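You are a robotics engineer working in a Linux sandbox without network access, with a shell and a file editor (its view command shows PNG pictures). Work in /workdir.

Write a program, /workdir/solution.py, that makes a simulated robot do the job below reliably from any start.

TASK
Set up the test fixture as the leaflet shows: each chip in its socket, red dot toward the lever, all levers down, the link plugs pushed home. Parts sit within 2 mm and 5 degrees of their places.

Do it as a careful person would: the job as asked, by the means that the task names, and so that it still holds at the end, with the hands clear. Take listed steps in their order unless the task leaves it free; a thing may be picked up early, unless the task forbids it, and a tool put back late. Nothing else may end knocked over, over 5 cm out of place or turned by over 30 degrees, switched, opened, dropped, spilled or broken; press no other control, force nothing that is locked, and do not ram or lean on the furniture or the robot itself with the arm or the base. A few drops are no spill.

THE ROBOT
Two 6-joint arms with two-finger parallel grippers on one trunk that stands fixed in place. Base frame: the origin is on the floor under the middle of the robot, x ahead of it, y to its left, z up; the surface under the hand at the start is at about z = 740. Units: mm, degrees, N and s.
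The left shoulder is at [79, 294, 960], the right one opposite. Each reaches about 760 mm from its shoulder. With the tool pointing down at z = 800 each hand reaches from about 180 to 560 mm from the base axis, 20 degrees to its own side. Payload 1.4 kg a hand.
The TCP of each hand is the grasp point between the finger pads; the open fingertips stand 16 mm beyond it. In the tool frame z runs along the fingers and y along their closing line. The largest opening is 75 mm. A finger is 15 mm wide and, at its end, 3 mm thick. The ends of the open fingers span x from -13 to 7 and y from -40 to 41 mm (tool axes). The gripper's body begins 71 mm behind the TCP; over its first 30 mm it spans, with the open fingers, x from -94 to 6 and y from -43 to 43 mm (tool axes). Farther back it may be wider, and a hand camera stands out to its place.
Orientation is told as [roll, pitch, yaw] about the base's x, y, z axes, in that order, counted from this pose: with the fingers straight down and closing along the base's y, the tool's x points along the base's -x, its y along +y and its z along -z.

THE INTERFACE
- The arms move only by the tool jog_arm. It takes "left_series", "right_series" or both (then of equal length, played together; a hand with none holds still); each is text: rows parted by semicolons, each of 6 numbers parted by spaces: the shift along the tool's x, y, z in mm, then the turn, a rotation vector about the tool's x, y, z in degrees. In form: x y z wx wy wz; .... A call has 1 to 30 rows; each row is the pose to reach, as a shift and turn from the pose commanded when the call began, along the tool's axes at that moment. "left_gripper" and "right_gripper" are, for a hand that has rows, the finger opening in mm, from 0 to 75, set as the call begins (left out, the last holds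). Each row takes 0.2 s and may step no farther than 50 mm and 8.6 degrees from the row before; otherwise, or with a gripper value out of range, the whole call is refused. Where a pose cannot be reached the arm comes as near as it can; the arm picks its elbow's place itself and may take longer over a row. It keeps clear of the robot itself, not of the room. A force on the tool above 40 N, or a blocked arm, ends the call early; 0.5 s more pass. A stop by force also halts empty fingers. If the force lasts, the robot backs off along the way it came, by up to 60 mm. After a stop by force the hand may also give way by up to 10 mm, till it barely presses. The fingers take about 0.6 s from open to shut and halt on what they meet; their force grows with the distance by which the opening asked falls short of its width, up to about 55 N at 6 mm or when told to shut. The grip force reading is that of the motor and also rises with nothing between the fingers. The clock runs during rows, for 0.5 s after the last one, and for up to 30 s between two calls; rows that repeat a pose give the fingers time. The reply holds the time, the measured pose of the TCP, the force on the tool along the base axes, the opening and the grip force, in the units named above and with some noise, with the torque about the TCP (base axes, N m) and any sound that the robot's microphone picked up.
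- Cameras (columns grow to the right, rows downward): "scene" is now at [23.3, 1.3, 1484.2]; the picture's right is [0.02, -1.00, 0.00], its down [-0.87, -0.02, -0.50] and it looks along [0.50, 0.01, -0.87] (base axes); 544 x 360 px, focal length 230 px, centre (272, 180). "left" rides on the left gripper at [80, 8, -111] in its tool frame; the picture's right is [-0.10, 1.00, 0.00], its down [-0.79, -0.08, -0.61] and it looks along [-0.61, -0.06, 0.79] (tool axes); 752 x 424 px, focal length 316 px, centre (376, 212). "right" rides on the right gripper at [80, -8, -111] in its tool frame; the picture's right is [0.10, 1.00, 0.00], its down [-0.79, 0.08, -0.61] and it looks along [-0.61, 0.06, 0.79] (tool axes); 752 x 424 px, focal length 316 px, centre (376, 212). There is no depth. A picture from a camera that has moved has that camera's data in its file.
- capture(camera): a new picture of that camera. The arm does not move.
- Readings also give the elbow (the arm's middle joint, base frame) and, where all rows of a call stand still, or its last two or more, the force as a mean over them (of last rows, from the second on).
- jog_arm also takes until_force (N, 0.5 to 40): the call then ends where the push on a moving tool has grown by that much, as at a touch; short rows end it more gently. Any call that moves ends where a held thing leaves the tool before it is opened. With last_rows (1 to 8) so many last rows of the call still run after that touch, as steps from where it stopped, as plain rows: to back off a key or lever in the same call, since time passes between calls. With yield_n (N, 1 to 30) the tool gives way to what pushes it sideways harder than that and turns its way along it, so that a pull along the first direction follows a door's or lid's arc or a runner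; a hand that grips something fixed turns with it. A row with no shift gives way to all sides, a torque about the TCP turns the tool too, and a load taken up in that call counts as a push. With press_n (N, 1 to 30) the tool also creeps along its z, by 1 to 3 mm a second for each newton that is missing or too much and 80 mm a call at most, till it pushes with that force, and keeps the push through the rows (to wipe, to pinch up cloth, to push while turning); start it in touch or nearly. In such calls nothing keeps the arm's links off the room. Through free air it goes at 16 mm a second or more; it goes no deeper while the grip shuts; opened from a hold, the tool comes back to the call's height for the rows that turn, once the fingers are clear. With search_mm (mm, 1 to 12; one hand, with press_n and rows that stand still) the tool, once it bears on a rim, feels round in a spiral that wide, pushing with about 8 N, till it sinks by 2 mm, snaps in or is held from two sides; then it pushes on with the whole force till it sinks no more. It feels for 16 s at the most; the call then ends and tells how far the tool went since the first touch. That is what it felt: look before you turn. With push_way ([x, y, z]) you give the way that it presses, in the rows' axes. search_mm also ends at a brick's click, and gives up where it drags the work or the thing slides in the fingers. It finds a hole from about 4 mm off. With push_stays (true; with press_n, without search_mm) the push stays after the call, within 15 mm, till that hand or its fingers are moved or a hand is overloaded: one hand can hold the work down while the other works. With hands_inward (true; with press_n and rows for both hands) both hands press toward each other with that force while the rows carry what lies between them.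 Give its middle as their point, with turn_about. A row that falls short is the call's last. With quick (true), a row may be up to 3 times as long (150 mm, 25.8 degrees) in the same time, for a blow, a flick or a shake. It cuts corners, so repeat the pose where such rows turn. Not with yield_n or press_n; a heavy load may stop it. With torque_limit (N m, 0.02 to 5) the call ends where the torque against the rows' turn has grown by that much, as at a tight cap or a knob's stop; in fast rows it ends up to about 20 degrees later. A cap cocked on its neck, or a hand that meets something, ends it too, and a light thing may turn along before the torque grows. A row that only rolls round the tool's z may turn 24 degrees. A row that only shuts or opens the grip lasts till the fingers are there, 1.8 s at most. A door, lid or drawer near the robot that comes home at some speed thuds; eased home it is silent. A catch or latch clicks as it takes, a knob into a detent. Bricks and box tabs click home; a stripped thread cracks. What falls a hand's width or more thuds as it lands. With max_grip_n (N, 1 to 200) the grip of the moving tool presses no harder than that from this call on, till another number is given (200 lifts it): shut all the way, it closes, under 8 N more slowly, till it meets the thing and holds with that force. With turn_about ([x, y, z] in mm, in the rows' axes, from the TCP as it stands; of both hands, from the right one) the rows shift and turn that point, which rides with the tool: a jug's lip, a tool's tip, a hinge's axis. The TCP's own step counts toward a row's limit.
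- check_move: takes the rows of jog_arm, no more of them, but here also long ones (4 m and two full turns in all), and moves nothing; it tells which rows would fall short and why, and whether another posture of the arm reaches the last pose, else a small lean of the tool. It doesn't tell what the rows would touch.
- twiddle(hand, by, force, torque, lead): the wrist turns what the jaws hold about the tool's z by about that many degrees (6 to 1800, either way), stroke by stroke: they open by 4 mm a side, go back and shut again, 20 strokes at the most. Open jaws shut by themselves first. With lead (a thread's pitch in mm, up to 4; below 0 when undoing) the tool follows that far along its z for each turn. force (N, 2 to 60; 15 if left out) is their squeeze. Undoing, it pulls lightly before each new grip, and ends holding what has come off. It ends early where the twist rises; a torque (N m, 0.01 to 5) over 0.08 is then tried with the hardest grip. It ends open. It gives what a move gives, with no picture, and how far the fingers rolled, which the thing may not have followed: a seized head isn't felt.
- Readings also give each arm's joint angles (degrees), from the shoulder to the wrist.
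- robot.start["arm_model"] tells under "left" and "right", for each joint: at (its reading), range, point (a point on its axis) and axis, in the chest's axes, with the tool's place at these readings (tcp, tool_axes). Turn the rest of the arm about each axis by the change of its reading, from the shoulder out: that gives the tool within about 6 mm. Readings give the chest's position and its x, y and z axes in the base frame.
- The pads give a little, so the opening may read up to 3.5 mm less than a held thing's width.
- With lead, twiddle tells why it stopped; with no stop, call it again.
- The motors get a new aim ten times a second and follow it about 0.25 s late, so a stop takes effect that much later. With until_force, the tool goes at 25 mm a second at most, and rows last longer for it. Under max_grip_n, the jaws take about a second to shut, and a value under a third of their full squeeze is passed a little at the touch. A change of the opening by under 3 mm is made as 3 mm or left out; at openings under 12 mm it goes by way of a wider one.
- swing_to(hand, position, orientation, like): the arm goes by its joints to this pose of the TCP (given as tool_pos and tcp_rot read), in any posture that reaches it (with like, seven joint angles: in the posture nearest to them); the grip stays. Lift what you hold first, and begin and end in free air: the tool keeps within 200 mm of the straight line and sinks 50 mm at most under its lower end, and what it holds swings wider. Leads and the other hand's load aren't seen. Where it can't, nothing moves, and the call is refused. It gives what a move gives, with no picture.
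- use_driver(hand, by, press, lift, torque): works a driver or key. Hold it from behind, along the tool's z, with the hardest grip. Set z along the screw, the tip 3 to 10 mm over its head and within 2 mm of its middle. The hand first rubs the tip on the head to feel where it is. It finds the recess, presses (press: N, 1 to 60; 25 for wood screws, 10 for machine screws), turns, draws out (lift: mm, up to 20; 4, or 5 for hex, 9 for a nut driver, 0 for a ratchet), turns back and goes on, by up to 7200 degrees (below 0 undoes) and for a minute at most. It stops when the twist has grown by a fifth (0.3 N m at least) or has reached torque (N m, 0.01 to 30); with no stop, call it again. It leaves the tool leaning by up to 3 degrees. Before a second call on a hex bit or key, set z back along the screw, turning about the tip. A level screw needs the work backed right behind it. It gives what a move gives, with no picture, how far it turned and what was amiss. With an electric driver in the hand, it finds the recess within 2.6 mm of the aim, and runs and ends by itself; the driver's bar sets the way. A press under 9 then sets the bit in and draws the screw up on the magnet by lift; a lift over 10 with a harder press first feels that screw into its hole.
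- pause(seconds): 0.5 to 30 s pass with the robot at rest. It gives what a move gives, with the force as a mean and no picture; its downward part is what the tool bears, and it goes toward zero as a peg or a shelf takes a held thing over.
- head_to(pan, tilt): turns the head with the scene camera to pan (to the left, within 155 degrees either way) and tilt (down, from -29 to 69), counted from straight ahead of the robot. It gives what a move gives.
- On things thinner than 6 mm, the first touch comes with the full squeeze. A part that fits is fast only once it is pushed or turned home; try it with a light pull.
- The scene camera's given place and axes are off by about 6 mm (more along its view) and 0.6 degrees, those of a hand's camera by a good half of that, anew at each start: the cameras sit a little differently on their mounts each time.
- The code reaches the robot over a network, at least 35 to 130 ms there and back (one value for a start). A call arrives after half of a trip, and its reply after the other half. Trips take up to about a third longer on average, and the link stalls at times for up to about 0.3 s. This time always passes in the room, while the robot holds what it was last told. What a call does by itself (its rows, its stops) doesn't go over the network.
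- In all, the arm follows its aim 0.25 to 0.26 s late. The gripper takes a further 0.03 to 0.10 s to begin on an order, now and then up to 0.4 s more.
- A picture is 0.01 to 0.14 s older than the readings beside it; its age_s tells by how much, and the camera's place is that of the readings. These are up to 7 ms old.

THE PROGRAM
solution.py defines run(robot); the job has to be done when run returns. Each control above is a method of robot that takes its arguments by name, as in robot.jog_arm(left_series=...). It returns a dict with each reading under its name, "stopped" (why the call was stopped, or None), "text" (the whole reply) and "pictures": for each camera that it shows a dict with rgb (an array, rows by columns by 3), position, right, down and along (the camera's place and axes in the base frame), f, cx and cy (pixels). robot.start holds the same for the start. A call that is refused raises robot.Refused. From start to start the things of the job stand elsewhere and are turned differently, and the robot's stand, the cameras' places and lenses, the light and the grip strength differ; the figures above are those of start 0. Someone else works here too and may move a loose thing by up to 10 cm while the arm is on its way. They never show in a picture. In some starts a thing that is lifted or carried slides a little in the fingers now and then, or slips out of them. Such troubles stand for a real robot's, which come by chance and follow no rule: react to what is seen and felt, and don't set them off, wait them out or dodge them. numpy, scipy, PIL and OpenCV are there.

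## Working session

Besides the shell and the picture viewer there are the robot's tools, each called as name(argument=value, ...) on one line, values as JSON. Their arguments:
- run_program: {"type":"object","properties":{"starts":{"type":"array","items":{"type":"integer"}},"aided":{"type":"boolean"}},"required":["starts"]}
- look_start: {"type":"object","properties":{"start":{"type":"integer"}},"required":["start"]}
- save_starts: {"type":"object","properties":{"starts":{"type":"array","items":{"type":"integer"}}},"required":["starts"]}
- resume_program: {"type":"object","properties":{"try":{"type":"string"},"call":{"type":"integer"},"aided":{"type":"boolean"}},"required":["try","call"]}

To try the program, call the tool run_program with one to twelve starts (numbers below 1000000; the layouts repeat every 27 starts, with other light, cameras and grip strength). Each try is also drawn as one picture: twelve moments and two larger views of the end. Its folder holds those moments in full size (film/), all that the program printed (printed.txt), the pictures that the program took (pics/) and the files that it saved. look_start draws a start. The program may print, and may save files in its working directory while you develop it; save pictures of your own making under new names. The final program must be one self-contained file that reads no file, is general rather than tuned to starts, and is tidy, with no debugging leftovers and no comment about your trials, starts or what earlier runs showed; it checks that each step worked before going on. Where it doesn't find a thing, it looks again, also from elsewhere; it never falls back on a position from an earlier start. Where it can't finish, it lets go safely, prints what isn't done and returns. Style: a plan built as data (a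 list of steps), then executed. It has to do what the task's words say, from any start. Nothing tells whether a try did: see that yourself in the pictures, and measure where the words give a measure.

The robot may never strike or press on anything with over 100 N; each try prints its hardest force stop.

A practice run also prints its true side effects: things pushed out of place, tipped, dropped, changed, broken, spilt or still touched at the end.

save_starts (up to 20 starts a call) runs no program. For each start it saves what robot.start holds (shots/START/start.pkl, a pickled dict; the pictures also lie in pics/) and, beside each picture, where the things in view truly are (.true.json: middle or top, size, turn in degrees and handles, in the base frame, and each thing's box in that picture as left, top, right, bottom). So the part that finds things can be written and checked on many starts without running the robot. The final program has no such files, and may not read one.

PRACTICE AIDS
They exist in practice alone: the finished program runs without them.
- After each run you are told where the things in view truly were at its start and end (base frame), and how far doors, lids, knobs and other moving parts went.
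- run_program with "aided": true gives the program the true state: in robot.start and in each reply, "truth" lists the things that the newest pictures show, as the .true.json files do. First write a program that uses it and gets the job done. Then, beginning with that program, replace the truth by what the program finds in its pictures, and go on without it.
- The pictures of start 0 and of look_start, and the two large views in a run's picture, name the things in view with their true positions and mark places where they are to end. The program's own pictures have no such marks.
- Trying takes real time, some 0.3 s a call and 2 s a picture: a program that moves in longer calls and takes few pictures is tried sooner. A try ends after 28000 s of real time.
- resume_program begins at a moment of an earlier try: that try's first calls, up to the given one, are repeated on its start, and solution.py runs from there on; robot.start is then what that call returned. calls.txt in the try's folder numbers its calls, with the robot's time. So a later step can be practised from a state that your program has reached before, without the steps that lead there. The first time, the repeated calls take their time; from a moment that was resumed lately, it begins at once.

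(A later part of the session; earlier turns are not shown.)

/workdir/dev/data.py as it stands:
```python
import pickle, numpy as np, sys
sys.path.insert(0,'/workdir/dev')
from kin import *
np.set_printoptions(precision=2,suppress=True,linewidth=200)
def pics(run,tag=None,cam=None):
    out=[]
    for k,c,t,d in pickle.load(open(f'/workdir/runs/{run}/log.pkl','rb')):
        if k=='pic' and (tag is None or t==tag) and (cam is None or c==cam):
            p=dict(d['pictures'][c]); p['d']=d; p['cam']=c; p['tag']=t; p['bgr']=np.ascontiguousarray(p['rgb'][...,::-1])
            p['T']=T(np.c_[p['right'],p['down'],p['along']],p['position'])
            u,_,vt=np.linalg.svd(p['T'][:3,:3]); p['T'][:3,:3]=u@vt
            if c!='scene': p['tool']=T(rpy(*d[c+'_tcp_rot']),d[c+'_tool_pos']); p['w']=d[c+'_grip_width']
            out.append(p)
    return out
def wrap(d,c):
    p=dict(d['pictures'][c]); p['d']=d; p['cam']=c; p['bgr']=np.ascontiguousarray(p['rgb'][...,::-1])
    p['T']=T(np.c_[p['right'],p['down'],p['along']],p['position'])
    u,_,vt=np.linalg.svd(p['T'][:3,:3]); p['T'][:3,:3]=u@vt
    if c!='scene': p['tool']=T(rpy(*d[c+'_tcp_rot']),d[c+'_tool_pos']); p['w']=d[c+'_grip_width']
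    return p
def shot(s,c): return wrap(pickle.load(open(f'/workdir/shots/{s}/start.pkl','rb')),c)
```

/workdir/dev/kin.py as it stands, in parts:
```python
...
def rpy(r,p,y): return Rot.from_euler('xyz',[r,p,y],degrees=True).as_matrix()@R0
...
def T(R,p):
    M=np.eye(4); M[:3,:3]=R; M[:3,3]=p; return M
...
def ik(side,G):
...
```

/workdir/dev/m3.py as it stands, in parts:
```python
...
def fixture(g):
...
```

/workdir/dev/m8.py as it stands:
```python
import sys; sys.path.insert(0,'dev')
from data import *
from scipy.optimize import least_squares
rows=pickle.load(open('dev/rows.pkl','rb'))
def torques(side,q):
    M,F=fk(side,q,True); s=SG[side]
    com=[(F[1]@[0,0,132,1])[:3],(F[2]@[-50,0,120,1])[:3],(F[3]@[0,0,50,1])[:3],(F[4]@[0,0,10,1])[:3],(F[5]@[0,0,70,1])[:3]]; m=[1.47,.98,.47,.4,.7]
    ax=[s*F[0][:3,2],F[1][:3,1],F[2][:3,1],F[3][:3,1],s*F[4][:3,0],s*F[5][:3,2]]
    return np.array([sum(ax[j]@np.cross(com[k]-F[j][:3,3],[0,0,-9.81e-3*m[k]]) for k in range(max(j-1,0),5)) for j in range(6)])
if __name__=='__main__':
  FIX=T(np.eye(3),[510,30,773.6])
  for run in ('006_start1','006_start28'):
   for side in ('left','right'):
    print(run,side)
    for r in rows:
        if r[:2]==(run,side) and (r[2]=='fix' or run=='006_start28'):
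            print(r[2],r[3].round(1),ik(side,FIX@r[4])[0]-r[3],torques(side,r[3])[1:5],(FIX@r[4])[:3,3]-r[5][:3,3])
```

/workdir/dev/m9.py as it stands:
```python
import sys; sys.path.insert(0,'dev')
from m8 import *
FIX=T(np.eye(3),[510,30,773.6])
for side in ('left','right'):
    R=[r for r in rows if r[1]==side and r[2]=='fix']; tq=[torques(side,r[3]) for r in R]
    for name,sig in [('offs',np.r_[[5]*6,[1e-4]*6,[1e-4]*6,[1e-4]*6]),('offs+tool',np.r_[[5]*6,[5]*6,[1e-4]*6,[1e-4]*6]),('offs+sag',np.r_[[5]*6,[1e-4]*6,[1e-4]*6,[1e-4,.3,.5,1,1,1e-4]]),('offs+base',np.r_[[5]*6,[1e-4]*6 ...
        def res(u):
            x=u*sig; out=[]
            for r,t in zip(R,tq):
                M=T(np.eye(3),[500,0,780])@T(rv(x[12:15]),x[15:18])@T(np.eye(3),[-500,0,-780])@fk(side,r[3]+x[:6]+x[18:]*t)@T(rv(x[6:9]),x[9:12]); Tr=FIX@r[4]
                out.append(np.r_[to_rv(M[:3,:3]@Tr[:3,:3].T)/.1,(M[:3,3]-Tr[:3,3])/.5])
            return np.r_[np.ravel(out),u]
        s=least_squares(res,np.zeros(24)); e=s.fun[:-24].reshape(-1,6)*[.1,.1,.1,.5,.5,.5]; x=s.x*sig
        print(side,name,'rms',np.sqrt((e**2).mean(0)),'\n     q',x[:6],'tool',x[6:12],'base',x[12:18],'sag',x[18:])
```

```bash
cd /workdir
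python3 - <<'E'
import sys; sys.path.insert(0,'dev')
from data import *
for run in ('006_start1','006_start28'):
  log=pickle.load(open(f'runs/{run}/log.pkl','rb')); prev={}; S={'left':[],'right':[]}
  for k,side,G,d in log:
    if k!='go': continue
    qc=ik(side,G)[0]; qm=ik(side,T(rpy(*d[side+'_tcp_rot']),d[side+'_tool_pos']))[0]
    if side in prev:
        dq=qc-prev[side][0]
        if run=='006_start28' and side=='left' and 45<d['time']<68: print('dcmd',dq,'dmeas',qm-prev[side][1],'err',qm-qc)
        S[side].append(np.r_[dq,qm-qc])
    prev[side]=(qc,qm)
  for side in S:
    A=np.array(S[side])
    for j in range(6):
        up=A[A[:,j]>2,6+j]; dn=A[A[:,j]<-2,6+j]; print(run,side,j,'up %.2f sd %.2f  down %.2f sd %.2f'%(up.mean(),up.std(),dn.mean(),dn.std()))
E
```

```text
006_start1 left 0 up -0.23 sd 0.14  down 0.19 sd 0.13
006_start1 left 1 up -0.71 sd 0.23  down 0.76 sd 0.24
006_start1 left 2 up -0.51 sd 0.53  down 0.58 sd 0.35
006_start1 left 3 up -0.39 sd 0.15  down 0.60 sd 0.43
006_start1 left 4 up -0.55 sd 0.16  down 0.46 sd 0.14
006_start1 left 5 up -0.47 sd 0.17  down 0.28 sd 0.19
006_start1 right 0 up -0.28 sd 0.09  down 0.12 sd 0.12
006_start1 right 1 up -0.64 sd 0.28  down 0.99 sd 0.41
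006_start1 right 2 up -0.49 sd 0.50  down 0.59 sd 0.40
006_start1 right 3 up -0.46 sd 0.41  down 0.49 sd 0.34
006_start1 right 4 up -0.57 sd 0.16  down 0.45 sd 0.15
006_start1 right 5 up -0.55 sd 0.13  down 0.48 sd 0.15
dcmd [-13.12  19.92 -33.22  18.73   0.23   7.14] dmeas [-12.84  18.34 -31.94  18.18   0.64   7.03] err [ 0.01 -0.91  0.99 -0.44 -0.07 -0.41]
dcmd [-0.17 -0.16  0.29 -0.14 -0.04 -0.16] dmeas [-0.06 -0.02  0.06 -0.04  0.01  0.04] err [ 0.12 -0.77  0.77 -0.33 -0.02 -0.21]
dcmd [-0.17 -0.16  0.28 -0.14 -0.04 -0.16] dmeas [-0.2   0.03 -0.09  0.05 -0.02 -0.09] err [ 0.09 -0.58  0.39 -0.14 -0.   -0.14]
dcmd [-0.17 -0.16  0.28 -0.14 -0.04 -0.16] dmeas [-0.1  -0.    0.05 -0.05 -0.   -0.  ] err [ 0.15 -0.43  0.17 -0.05  0.04  0.01]
dcmd [ 0.17  0.16 -0.28  0.14  0.04  0.16] dmeas [ 0.02  0.02 -0.04  0.02  0.01  0.02] err [ 0.   -0.56  0.41 -0.17  0.   -0.13]
dcmd [ 0.17  0.16 -0.28  0.14  0.04  0.16] dmeas [ 0.03 -0.02  0.04 -0.01  0.01  0.03] err [-0.13 -0.75  0.73 -0.33 -0.03 -0.26]
dcmd [ 0.17  0.16 -0.29  0.14  0.04  0.16] dmeas [ 0.09  0.27 -0.43  0.11 -0.09 -0.02] err [-0.21 -0.64  0.59 -0.35 -0.16 -0.44]
dcmd [ 0.17  0.16 -0.29  0.14  0.04  0.16] dmeas [ 0.13  0.3  -0.5   0.22  0.05  0.22] err [-0.25 -0.5   0.38 -0.27 -0.15 -0.38]
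dcmd [-0.08  0.35 -0.61  0.26 -0.02 -0.07] dmeas [-0.02  0.29 -0.39  0.1  -0.   -0.02] err [-0.19 -0.56  0.6  -0.43 -0.13 -0.32]
dcmd [-0.08  0.35 -0.62  0.26 -0.02 -0.07] dmeas [-0.07  0.35 -0.76  0.4  -0.02 -0.07] err [-0.18 -0.56  0.46 -0.29 -0.13 -0.31]
dcmd [-0.07  0.35 -0.62  0.26 -0.02 -0.07] dmeas [-0.03  0.29 -0.5   0.13  0.06  0.06] err [-0.13 -0.62  0.58 -0.42 -0.06 -0.18]
dcmd [ 0.07 -0.35  0.62 -0.26  0.02  0.07] dmeas [ 0.06  0.   -0.01 -0.   -0.01 -0.03] err [-0.14 -0.27 -0.05 -0.16 -0.08 -0.29]
dcmd [ 0.08 -0.35  0.62 -0.26  0.02  0.07] dmeas [ 0.04 -0.08  0.11 -0.03  0.01  0.04] err [-0.18  0.01 -0.55  0.07 -0.09 -0.32]
dcmd [ 0.08 -0.35  0.61 -0.26  0.02  0.07] dmeas [ 0.02 -0.06  0.31 -0.03  0.02  0.05] err [-0.23  0.3  -0.85  0.3  -0.09 -0.35]
dcmd [ 0.    0.16  0.41 -0.57  0.    0.  ] dmeas [-0.03 -0.03  0.5  -0.16 -0.06 -0.1 ] err [-0.26  0.1  -0.77  0.71 -0.15 -0.44]
dcmd [ 0.    0.17  0.4  -0.57  0.    0.  ] dmeas [ 0.07 -0.05  0.44 -0.57  0.1   0.05] err [-0.19 -0.11 -0.72  0.7  -0.05 -0.39]
dcmd [ 0.    0.18  0.39 -0.56  0.    0.  ] dmeas [-0.02 -0.03  0.53 -0.63 -0.06 -0.03] err [-0.21 -0.32 -0.58  0.63 -0.11 -0.42]
dcmd [ 0.   -0.18 -0.39  0.56  0.    0.  ] dmeas [ 0.01  0.01 -0.03  0.03  0.    0.01] err [-0.2  -0.14 -0.23  0.1  -0.11 -0.41]
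dcmd [ 0.   -0.17 -0.4   0.57  0.    0.  ] dmeas [-0.06  0.12 -0.23  0.34  0.02  0.06] err [-0.26  0.15 -0.05 -0.14 -0.09 -0.36]
dcmd [-24.59 -14.52  12.66  15.56  -6.18 -23.84] dmeas [-24.13 -13.92  12.47  14.79  -5.49 -22.9 ] err [ 0.19  0.75 -0.24 -0.9   0.6   0.59]
006_start28 left 0 up -0.18 sd 0.11  down 0.22 sd 0.10
006_start28 left 1 up -0.75 sd 0.23  down 0.79 sd 0.16
006_start28 left 2 up -0.45 sd 0.18  down 0.75 sd 0.36
006_start28 left 3 up -0.51 sd 0.21  down 0.50 sd 0.20
006_start28 left 4 up -0.53 sd 0.09  down 0.64 sd 0.07
006_start28 left 5 up -0.36 sd 0.09  down 0.47 sd 0.13
006_start28 right 0 up -0.26 sd 0.11  down 0.24 sd 0.08
006_start28 right 1 up -0.67 sd 0.21  down 0.83 sd 0.18
006_start28 right 2 up -0.32 sd 0.32  down 0.69 sd 0.30
006_start28 right 3 up -0.41 sd 0.19  down 0.48 sd 0.16
006_start28 right 4 up -0.43 sd 0.14  down 0.37 sd 0.10
006_start28 right 5 up -0.46 sd 0.13  down 0.40 sd 0.08
```

```bash
cd /workdir && ls -la . dev runs && cat dev/kin.py dev/hand.py
```

```text
.:
total 48
drwxr-xr-x  8 agent agent 4096 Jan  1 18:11 .
drwxr-xr-x 22 root  root  4096 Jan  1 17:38 ..
drwxr-xr-x  2 agent agent 4096 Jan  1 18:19 dev
drwxr-xr-x  2 agent agent 4096 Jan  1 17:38 pics
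drwxr-xr-x  6 agent agent 4096 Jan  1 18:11 runs
drwxr-xr-x 33 agent agent 4096 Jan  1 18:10 shots
-rw-r--r--  1 agent agent 6595 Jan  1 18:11 solution.py
drwxr-xr-x  3 agent agent 4096 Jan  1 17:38 start0
-rw-r--r--  1 agent agent  266 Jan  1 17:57 truth.py
drwxr-xr-x  2 agent agent 4096 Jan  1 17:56 v

dev:
total 450916
drwxr-xr-x 2 agent agent      4096 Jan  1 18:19 .
drwxr-xr-x 8 agent agent      4096 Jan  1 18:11 ..
-rw-r--r-- 1 agent agent       278 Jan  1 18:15 C0.pkl
-rw-r--r-- 1 agent agent      1827 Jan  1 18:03 base.py
-rw-r--r-- 1 agent agent      1194 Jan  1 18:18 data.py
-rw-r--r-- 1 agent agent      3932 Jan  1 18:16 ef.py
-rw-r--r-- 1 agent agent 461620379 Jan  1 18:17 fits.pkl
-rw-r--r-- 1 agent agent      1063 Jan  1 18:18 grip.pkl
-rw-r--r-- 1 agent agent      2596 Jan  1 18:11 hand.py
-rw-r--r-- 1 agent agent      1824 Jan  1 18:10 kin.py
-rw-r--r-- 1 agent agent      1729 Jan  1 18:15 m1.py
-rw-r--r-- 1 agent agent       906 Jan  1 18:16 m2.py
-rw-r--r-- 1 agent agent      2500 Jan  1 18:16 m3.py
-rw-r--r-- 1 agent agent      1753 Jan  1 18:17 m4.py
-rw-r--r-- 1 agent agent      1292 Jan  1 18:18 m5.py
-rw-r--r-- 1 agent agent      3502 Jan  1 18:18 m6.py
-rw-r--r-- 1 agent agent       738 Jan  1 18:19 m7.py
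-rw-r--r-- 1 agent agent       916 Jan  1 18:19 m8.py
-rw-r--r-- 1 agent agent      1174 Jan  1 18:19 m9.py
-rw-r--r-- 1 agent agent       841 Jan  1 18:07 mont.py
-rw-r--r-- 1 agent agent     31577 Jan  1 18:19 rows.pkl

runs:
total 24
drwxr-xr-x 6 agent agent 4096 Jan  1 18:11 .
drwxr-xr-x 8 agent agent 4096 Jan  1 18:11 ..
drwxr-xr-x 3 agent agent 4096 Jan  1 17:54 002_start1
drwxr-xr-x 4 agent agent 4096 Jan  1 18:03 004_start1
drwxr-xr-x 4 agent agent 4096 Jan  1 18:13 006_start1
drwxr-xr-x 4 agent agent 4096 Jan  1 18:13 006_start28
import numpy as np
from scipy.spatial.transform import Rotation as Rot
R0=np.diag([-1.,1.,-1.])
def rpy(r,p,y): return Rot.from_euler('xyz',[r,p,y],degrees=True).as_matrix()@R0
def to_rpy(R): return Rot.from_matrix(R@R0).as_euler('xyz',degrees=True)
def rv(v): return Rot.from_rotvec(np.radians(v)).as_matrix()
def to_rv(R): return np.degrees(Rot.from_matrix(R).as_rotvec())
def T(R,p):
    M=np.eye(4); M[:3,:3]=R; M[:3,3]=p; return M
inv=np.linalg.inv
SG={'left':-1.,'right':1.}
UP,FORE,BEND=264.,np.hypot(60,245),np.arctan2(60,245)
def ik(side,G):
    s=SG[side]; G=np.asarray(G); R=G[...,:3,:3]
    W=G[...,:3,3]-44*R[...,:,0]-166.25*R[...,:,2]-[60,-300*s,960]
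    a=np.arctan2(W[...,1],W[...,0]); c,sn=np.cos(a),np.sin(a)
    loc=lambda v:(c*v[...,0]+sn*v[...,1],-sn*v[...,0]+c*v[...,1],v[...,2])
    zr,zy,zz=loc(R[...,:,2]); th=np.arctan2(zr,zz)%(2*np.pi); q6=np.arccos(np.clip(s*zy,-1,1))
    xr,_,xz=loc(R[...,:,0]); yr,_,yz=loc(R[...,:,1])
    q7=s*np.arctan2(-(yr*np.cos(th)-yz*np.sin(th)),xr*np.cos(th)-xz*np.sin(th))
    r=np.hypot(W[...,0],W[...,1])-20-74*np.sin(th); h=W[...,2]-74*np.cos(th); D=np.hypot(r,h)
    b=np.arccos(np.clip((D*D-UP*UP-FORE*FORE)/(2*UP*FORE),-1,1))
    q2=np.arctan2(r,h)-np.arctan2(FORE*np.sin(b),UP+FORE*np.cos(b)); q4=b+BEND
    return np.degrees(np.stack([s*a,q2,q4,th-q2-q4,q6,q7],-1)),D
def fk(side,q,frames=False):
    s=SG[side]; out=[]
    M=T(rv([0,0,s*q[0]]),[60,-300*s,960]); out.append(M)
    M=M@T(rv([0,q[1],0]),[20,0,0]); out.append(M)
    M=M@T(rv([0,q[2],0]),[0,0,264]); out.append(M)
    M=M@T(rv([0,q[3],0]),[-60,0,245]); out.append(M)
    M=M@T(rv([s*(q[4]-90),0,0]),[0,0,74]); out.append(M)
    M=M@T(rv([0,0,s*q[5]]),[0,0,0]); out.append(M)
    M=M@T(np.eye(3),[44,0,166.25])
    return (M,out) if frames else M
def q6(q): return np.delete(np.array(q,float),2)
import pickle
LO=np.array([-140,-80,20,-83,8,-113]); HI=np.array([165,112,168,83,172,113])
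def ok(side,G):
    q,D=ik(side,G); return bool(D<514 and (q>=LO).all() and (q<=HI).all())
class Hand:
    def __init__(s,robot,side,log):
        s.r=robot; s.side=side; s.log=log; s.read(robot.start); s.cmd=s.meas.copy()
    def read(s,d):
        s.d=d; s.meas=T(rpy(*d[s.side+'_tcp_rot']),d[s.side+'_tool_pos'])
        s.q=q6(d[s.side+'_joint angles']); s.F=np.array(d[s.side+'_ft_force']); s.w=d[s.side+'_grip_width']
    def play(s,poses,grip=None,**kw):
        while poses:
            part,poses=poses[:30],poses[30:]
            rows=[np.r_[D[:3,3],to_rv(D[:3,:3])] for D in (inv(s.cmd)@P for P in part)]
            a={s.side+'_series':'; '.join(' '.join('%.3f'%v for v in r) for r in rows)}
            if grip is not None: a[s.side+'_gripper']=grip
            d=s.r.jog_arm(**a,**kw); s.cmd=G=part[-1].copy(); s.read(d)
            E=s.meas[:3,3]-G[:3,3]
            print(s.side[0],'t=%.1f'%d['time'],'cmd',G[:3,3].round(1),to_rpy(G[:3,:3]).round(1),'err',E.round(1),to_rv(s.meas[:3,:3]@G[:3,:3].T).round(1),'F',s.F,'w',s.w,d['stopped'] or '',file=OUT,flush=True)
            s.log.append(('go',s.side,G,{k:v for k,v in d.items() if k!='pictures'}))
            if d['stopped']: break
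        return d
    def line(s,G,grip=None,step=30,ang=7,hold=1,**kw):
        D=inv(s.cmd)@G; w=to_rv(D[:3,:3]); t=D[:3,3]
        n=max(1,int(np.ceil(max(np.linalg.norm(t)/step,np.linalg.norm(w)/ang))))
        P=[s.cmd@T(rv(w*i/n),t*i/n) for i in range(1,n+1)]
        if not all(ok(s.side,p) for p in P): print('unreachable',G[:3,3],ik(s.side,G),file=OUT); return
        return s.play(P+[G]*hold,grip,**kw)
    def go(s,G,grip=None,hold=1,**kw):
        if not ok(s.side,G): print('unreachable',G[:3,3],to_rpy(G[:3,:3]),ik(s.side,G),file=OUT); return
        a,b=ik(s.side,s.cmd)[0],ik(s.side,G)[0]
        for n in range(1,100):
            P=[fk(s.side,a+(b-a)*i/n) for i in range(n+1)]
            S=[inv(u)@v for u,v in zip(P,P[1:])]
            if all(np.linalg.norm(D[:3,3])<40 and np.linalg.norm(to_rv(D[:3,:3]))<7.5 for D in S): break
        return s.play(P[1:]+[G]*hold,grip,**kw)
    def pic(s,cam=None,tag=''):
        d=s.r.capture(camera=cam or s.side); d.update({k:v for k,v in s.d.items() if k not in d})
        s.log.append(('pic',cam or s.side,tag,d)); return d
OUT=open('out.txt','w')
def P(x,y,z,r=0,p=0,w=0): return T(rpy(r,p,w),[x,y,z])
def radial(side,x,y,z,tilt,roll=0):
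    a=np.degrees(np.arctan2(y+300*SG[side],x-60))
    return T(rpy(0,-tilt,a)@rv([0,0,roll]),[x,y,z])
```

```bash
cd /workdir && cat dev/ef.py dev/m3.py dev/data.py dev/mont.py truth.py
```

```text
import numpy as np, cv2
from kin import *
def unit(v): return v/(np.linalg.norm(v,axis=-1,keepdims=True)+1e-9)
def app(M,P): return P@M[:3,:3].T+M[:3,3]
def outline(corners,way,step=3.,trim=1.,sides=None,tag=0):
    """rows: point, tangent, way, tag; inside is on the left seen from the face's outside"""
    C=np.array(corners,float); rows=[]
    for i,(a,b) in enumerate(zip(C,np.roll(C,-1,0))):
        if sides is not None and i not in sides: continue
        L=np.linalg.norm(b-a); n=max(1,round((L-2*trim)/step))
        for t in trim+(np.arange(n)+.5)*(L-2*trim)/n: rows.append(np.r_[a+(b-a)*t/L,(b-a)/L,unit(np.array(way,float)),tag])
    return np.array(rows)
def rect(x0,x1,y0,y1,z): return [(x0,y0,z),(x1,y0,z),(x1,y1,z),(x0,y1,z)]
def ring(x,y,z,r,way,n=8,tag=0):
    a=np.arange(n)*2*np.pi/n
    return np.c_[x+r*np.cos(a),y+r*np.sin(a),a*0+z,-np.sin(a),np.cos(a),a*0,np.tile(unit(np.array(way,float)),(n,1)),a*0+tag]
def proj(p,Q): return Q[...,:2]/np.maximum(Q[...,2:],1.)*p['f']+[p['cx']-.5,p['cy']-.5]
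def hidden(eye,P,lo,hi):
    d=P-eye; d=np.where(abs(d)<1e-9,1e-9,d); a,b=(np.array(lo)-eye)/d,(np.array(hi)-eye)/d
    t0,t1=np.minimum(a,b).max(1),np.maximum(a,b).min(1)
    return (t0<t1)&(t0<1-.6/np.linalg.norm(d,axis=1))&(t1>0)
def look(img,U):
    U=U.astype(np.float32); s=U.shape[:-1]; U=U.reshape(s[0],-1,2)
    return cv2.remap(img,U[...,0],U[...,1],cv2.INTER_LINEAR,borderMode=cv2.BORDER_REPLICATE).reshape(s+img.shape[2:])
def normals(p,M,E):
    Q=app(M,E[:,:3]); U=proj(p,Q); t=unit(proj(p,Q+.1*E[:,3:6]@M[:3,:3].T)-U)
    return Q,U,t,np.c_[t[:,1],-t[:,0]]
def search(p,M,E,R):
    if 'img' not in p: p['img']=cv2.GaussianBlur(p['rgb'].astype(np.float32),(0,0),.6)
    Q,U,t,n=normals(p,M,E); s=np.arange(-R-1,R+1.01,.5)
    pr=look(p['img'],U[:,None,None]+s[:,None,None]*n[:,None,None]+np.array([-1,0,1.])[:,None]*t[:,None,None]).mean(2)
    g=pr[:,2:]-pr[:,:-2]; s=s[1:-1]
    r=np.where(E[:,6:9].any(1)[:,None],np.einsum('nsc,nc->ns',g,E[:,6:9]),np.linalg.norm(g,axis=2))
    m=r[:,1:-1]; pk=(m>=r[:,:-2])&(m>r[:,2:])&(m>5)
    sc=np.where(pk,m*np.exp(-.5*(s[1:-1]/(.7*R))**2),0); i=sc.argmax(1); k=np.arange(len(E))
    a,b,c=r[k,i],r[k,i+1],r[k,i+2]
    off=s[i+1]+.25*(a-c)/np.minimum(a-2*b+c,-1e-6)
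    return U+off[:,None]*n,n,np.where(sc[k,i]>0,np.minimum(b/20,1),0)
def solve(p,M,E,V,n,w,M0,sig,scale):
    for _ in range(4):
        Q=app(M,E[:,:3]); r=((proj(p,Q)-V)*n).sum(1)
        g=np.c_[n,-(n*Q[:,:2]).sum(1)/Q[:,2]]*p['f']/Q[:,2:]
        J=np.c_[np.radians(np.cross(Q,g)),g]
        W=w/(1+(r/scale)**2)**2/.5**2
        D=M@inv(M0); e=np.r_[to_rv(D[:3,:3]),D[:3,3]]
        x=-np.linalg.solve(J.T@(J*W[:,None])+np.diag(1/sig**2),J.T@(W*r)+e/sig**2)
        M=T(rv(x[:3]),x[3:])@M
    return M,r
def coarse(p,M,E,R,rolls,blur):
    img=cv2.GaussianBlur(p['rgb'].astype(np.float32),(0,0),blur)
    G=np.dstack([cv2.Sobel(img,-1,1,0),cv2.Sobel(img,-1,0,1)])/8*blur*2.5
    s=np.arange(-R,R+.1,blur); S=np.stack(np.meshgrid(s,s),-1).reshape(-1,2); best=(-1,M)
    c=app(M,E[:,:3]).mean(0)
    for a in rolls:
        M1=T(rv(unit(c)*a),[0,0,0])@M; Q,U,t,n=normals(p,M1,E)
        I=np.clip(np.rint(U[:,None]+S),0,[G.shape[1]-1,G.shape[0]-1]).astype(int)
        r=np.einsum('nsc,nc->ns',G[I[...,1],I[...,0]],np.c_[E[:,6:9]*n[:,:1],E[:,6:9]*n[:,1:]].astype(np.float32))
        sc=np.clip(r,-30,30).mean(0); i=sc.argmax()
        if sc[i]>best[0]:
            v=unit(np.r_[c[:2]/c[2]+S[i]/p['f'],1]); best=(sc[i],T(rv(np.degrees(np.cross(unit(c),v))),[0,0,0])@M1)
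    return best[1]
def draw(p,M,E,s=2,V=None,w=None,im=None):
    if im is None: im=cv2.resize(np.ascontiguousarray(p['rgb'][...,::-1]),None,fx=s,fy=s,interpolation=cv2.INTER_CUBIC)
    for i,u in enumerate(proj(p,app(M,E[:,:3]))):
        cv2.circle(im,tuple(np.rint(((u+.5)*s-.5)*16).astype(int).clip(-1e6,1e6).astype(int).tolist()),14,(0,0,255) if w is None or w[i] else (255,0,255),-1,cv2.LINE_AA,4)
    return im
import sys; sys.path.insert(0,'dev')
from data import *; from mont import *; from ef import *
from scipy.optimize import least_squares
G0=dict(xj=55.3,xl=-70.3,yl=4.4,sx0=-60,sx1=5.4,sw=11.3,zs=10.4,bx0=-80,bx1=80,bw=156,pw=20,ph=11.7,lw=6.8,lh=5.2,hr=2.2,hy=9.5,ri=6.1,ro=9.1,sy=0,by=0)
def fixture(g):
    g=type('g',(),g); E=[outline(rect(g.bx0,g.bx1,g.by-g.bw,g.by+g.bw,0),(-1,-.5,-1),6,14,(0,2,3),1),outline(rect(g.bx0,g.bx1,g.by-g.bw,g.by+g.bw,0),(-.5,0,-1),6,14,(1,),2)]
    for k in range(6):
        y=125-50*k
        if k in (0,2,3,5): E.append(outline(rect(g.xj-g.ph,g.xj+g.ph,y-g.pw,y+g.pw,0),{0:(1,0,.2),2:(1,.6,.3),3:(.3,.1,1),5:(1,.6,1)}[k],3,2,tag=3))
        for s in (-1,1): E.append(ring(g.xj,y+s*g.hy,0,g.hr,(-1,-1,-1),tag=4))
        E.append(outline(rect(g.xl-g.lh,g.xl+g.lh,y+g.yl-g.lw,y+g.yl+g.lw,0),(1,.4,1),3,1.5,tag=5))
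        y+=g.sy
        E.append(outline(rect(g.sx0,g.sx1,y-g.sw,y+g.sw,g.zs),(1,1,1),4,2,tag=6))
        for a,b in ((g.ri,g.ro),(-g.ro,-g.ri)): E.append(outline(rect(-49,0,y+a,y+b,g.zs),(-1,-1,-1),5,1,(0,2),7))
    return np.vstack(E)
def visible(p,M,E):
    eye=inv(M)[:3,3]; P=E[:,:3]; Q=app(M,P); U=proj(p,Q)
    v=(Q[:,2]>30)&(U>4).all(1)&(U<[747,419]).all(1)
    for k in range(6):
        y=125-50*k
        v&=~(hidden(eye,P,(-61,y-12.5,0),(6.5,y+12.5,11.5))&(P[:,2]<5))
        v&=~hidden(eye,P,(-61,y+6,22),(-49,y+18,43))
    g=cv2.dilate(cv2.morphologyEx((p['rgb'].max(2)-p['rgb'].min(2)<22).astype(np.uint8)&(p['rgb'].max(2)<95),cv2.MORPH_OPEN,np.ones((7,7))),np.ones((9,9)))
    I=np.clip(U,0,[751,423]).astype(int)
    return v&(g[I[:,1],I[:,0]]==0)
def fit(p,M0,E,wide=True):
    M=M0
    if wide:
        v=visible(p,M,E); M=coarse(p,M,E[v][::2],45,np.arange(-7,7.1,1.4),3)
    for R,sc in ((8,4),(6,3),(4,1.5),(3,1),(2,.7)):
        v=visible(p,M,E); V,n,w=search(p,M,E[v],R); M,r=solve(p,M,E[v],V,n,w,M0,np.r_[[5.]*3,[15.]*3],sc)
    return M,v,V,n,w,r
FIX=T(np.eye(3),[509,32,773.9])
if __name__=='__main__':
    E=fixture(G0); out=[]; ims=[]
    for run in ('006_start28','006_start1'):
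      for p in pics(run,'fix')+pics(run,'small'):
        M,v,V,n,w,r=fit(p,inv(p['T'])@FIX,E); D=inv(p['T'])@FIX@inv(M)
        good=(w>0)&(abs(r)<1)
        print(run,p['cam'],p['tag'],v.sum(),'%.2f %.2f'%(good.mean(),r[good].std()),to_rv(D[:3,:3]),D[:3,3])
        out.append((run,p,M,v,V,n,w*good)); ims.append(draw(p,M,E[v],2,w=good))
    pickle.dump(out,open('dev/fits.pkl','wb')); mont([ims[i] for i in (3,7,8,15)],'v/a.png',2,.63,True)
import pickle, numpy as np, sys
sys.path.insert(0,'/workdir/dev')
from kin import *
np.set_printoptions(precision=2,suppress=True,linewidth=200)
def pics(run,tag=None,cam=None):
    out=[]
    for k,c,t,d in pickle.load(open(f'/workdir/runs/{run}/log.pkl','rb')):
        if k=='pic' and (tag is None or t==tag) and (cam is None or c==cam):
            p=dict(d['pictures'][c]); p['d']=d; p['cam']=c; p['tag']=t; p['bgr']=np.ascontiguousarray(p['rgb'][...,::-1])
            p['T']=T(np.c_[p['right'],p['down'],p['along']],p['position'])
            u,_,vt=np.linalg.svd(p['T'][:3,:3]); p['T'][:3,:3]=u@vt
            if c!='scene': p['tool']=T(rpy(*d[c+'_tcp_rot']),d[c+'_tool_pos']); p['w']=d[c+'_grip_width']
            out.append(p)
    return out
def wrap(d,c):
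    p=dict(d['pictures'][c]); p['d']=d; p['cam']=c; p['bgr']=np.ascontiguousarray(p['rgb'][...,::-1])
    p['T']=T(np.c_[p['right'],p['down'],p['along']],p['position'])
    u,_,vt=np.linalg.svd(p['T'][:3,:3]); p['T'][:3,:3]=u@vt
    if c!='scene': p['tool']=T(rpy(*d[c+'_tcp_rot']),d[c+'_tool_pos']); p['w']=d[c+'_grip_width']
    return p
def shot(s,c): return wrap(pickle.load(open(f'/workdir/shots/{s}/start.pkl','rb')),c)
import cv2, numpy as np, sys
def mont(files,out,cols=2,scale=1.0,rot=False,crop=None,labels=None):
    ims=[]
    for i,f in enumerate(files):
        im=cv2.imread(f) if isinstance(f,str) else f.copy()
        if crop: im=im[crop[1]:crop[3],crop[0]:crop[2]]
        if rot: im=im[::-1,::-1].copy()
        im=cv2.resize(im,None,fx=scale,fy=scale,interpolation=cv2.INTER_CUBIC)
        lab=labels[i] if labels else (f.split('/')[-1][:-4] if isinstance(f,str) else str(i))
        cv2.putText(im,lab,(5,18),0,0.55,(0,0,255),2); ims.append(im)
    h=max(i.shape[0] for i in ims); w=max(i.shape[1] for i in ims)
    ims=[cv2.copyMakeBorder(i,0,h-i.shape[0],0,w-i.shape[1],cv2.BORDER_CONSTANT) for i in ims]
    while len(ims)%cols: ims.append(ims[0]*0)
    cv2.imwrite(out,np.vstack([np.hstack(ims[i:i+cols]) for i in range(0,len(ims),cols)]))
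import json, pickle
def truth(s):
    out={}
    for c in ['scene','right','left']:
        d=json.load(open(f'/workdir/shots/{s}/pics/000_{c}.true.json'))
        for t in d['things']:
            out[(t['name'],tuple(t['centre']))]=t
    return list(out.values())
```

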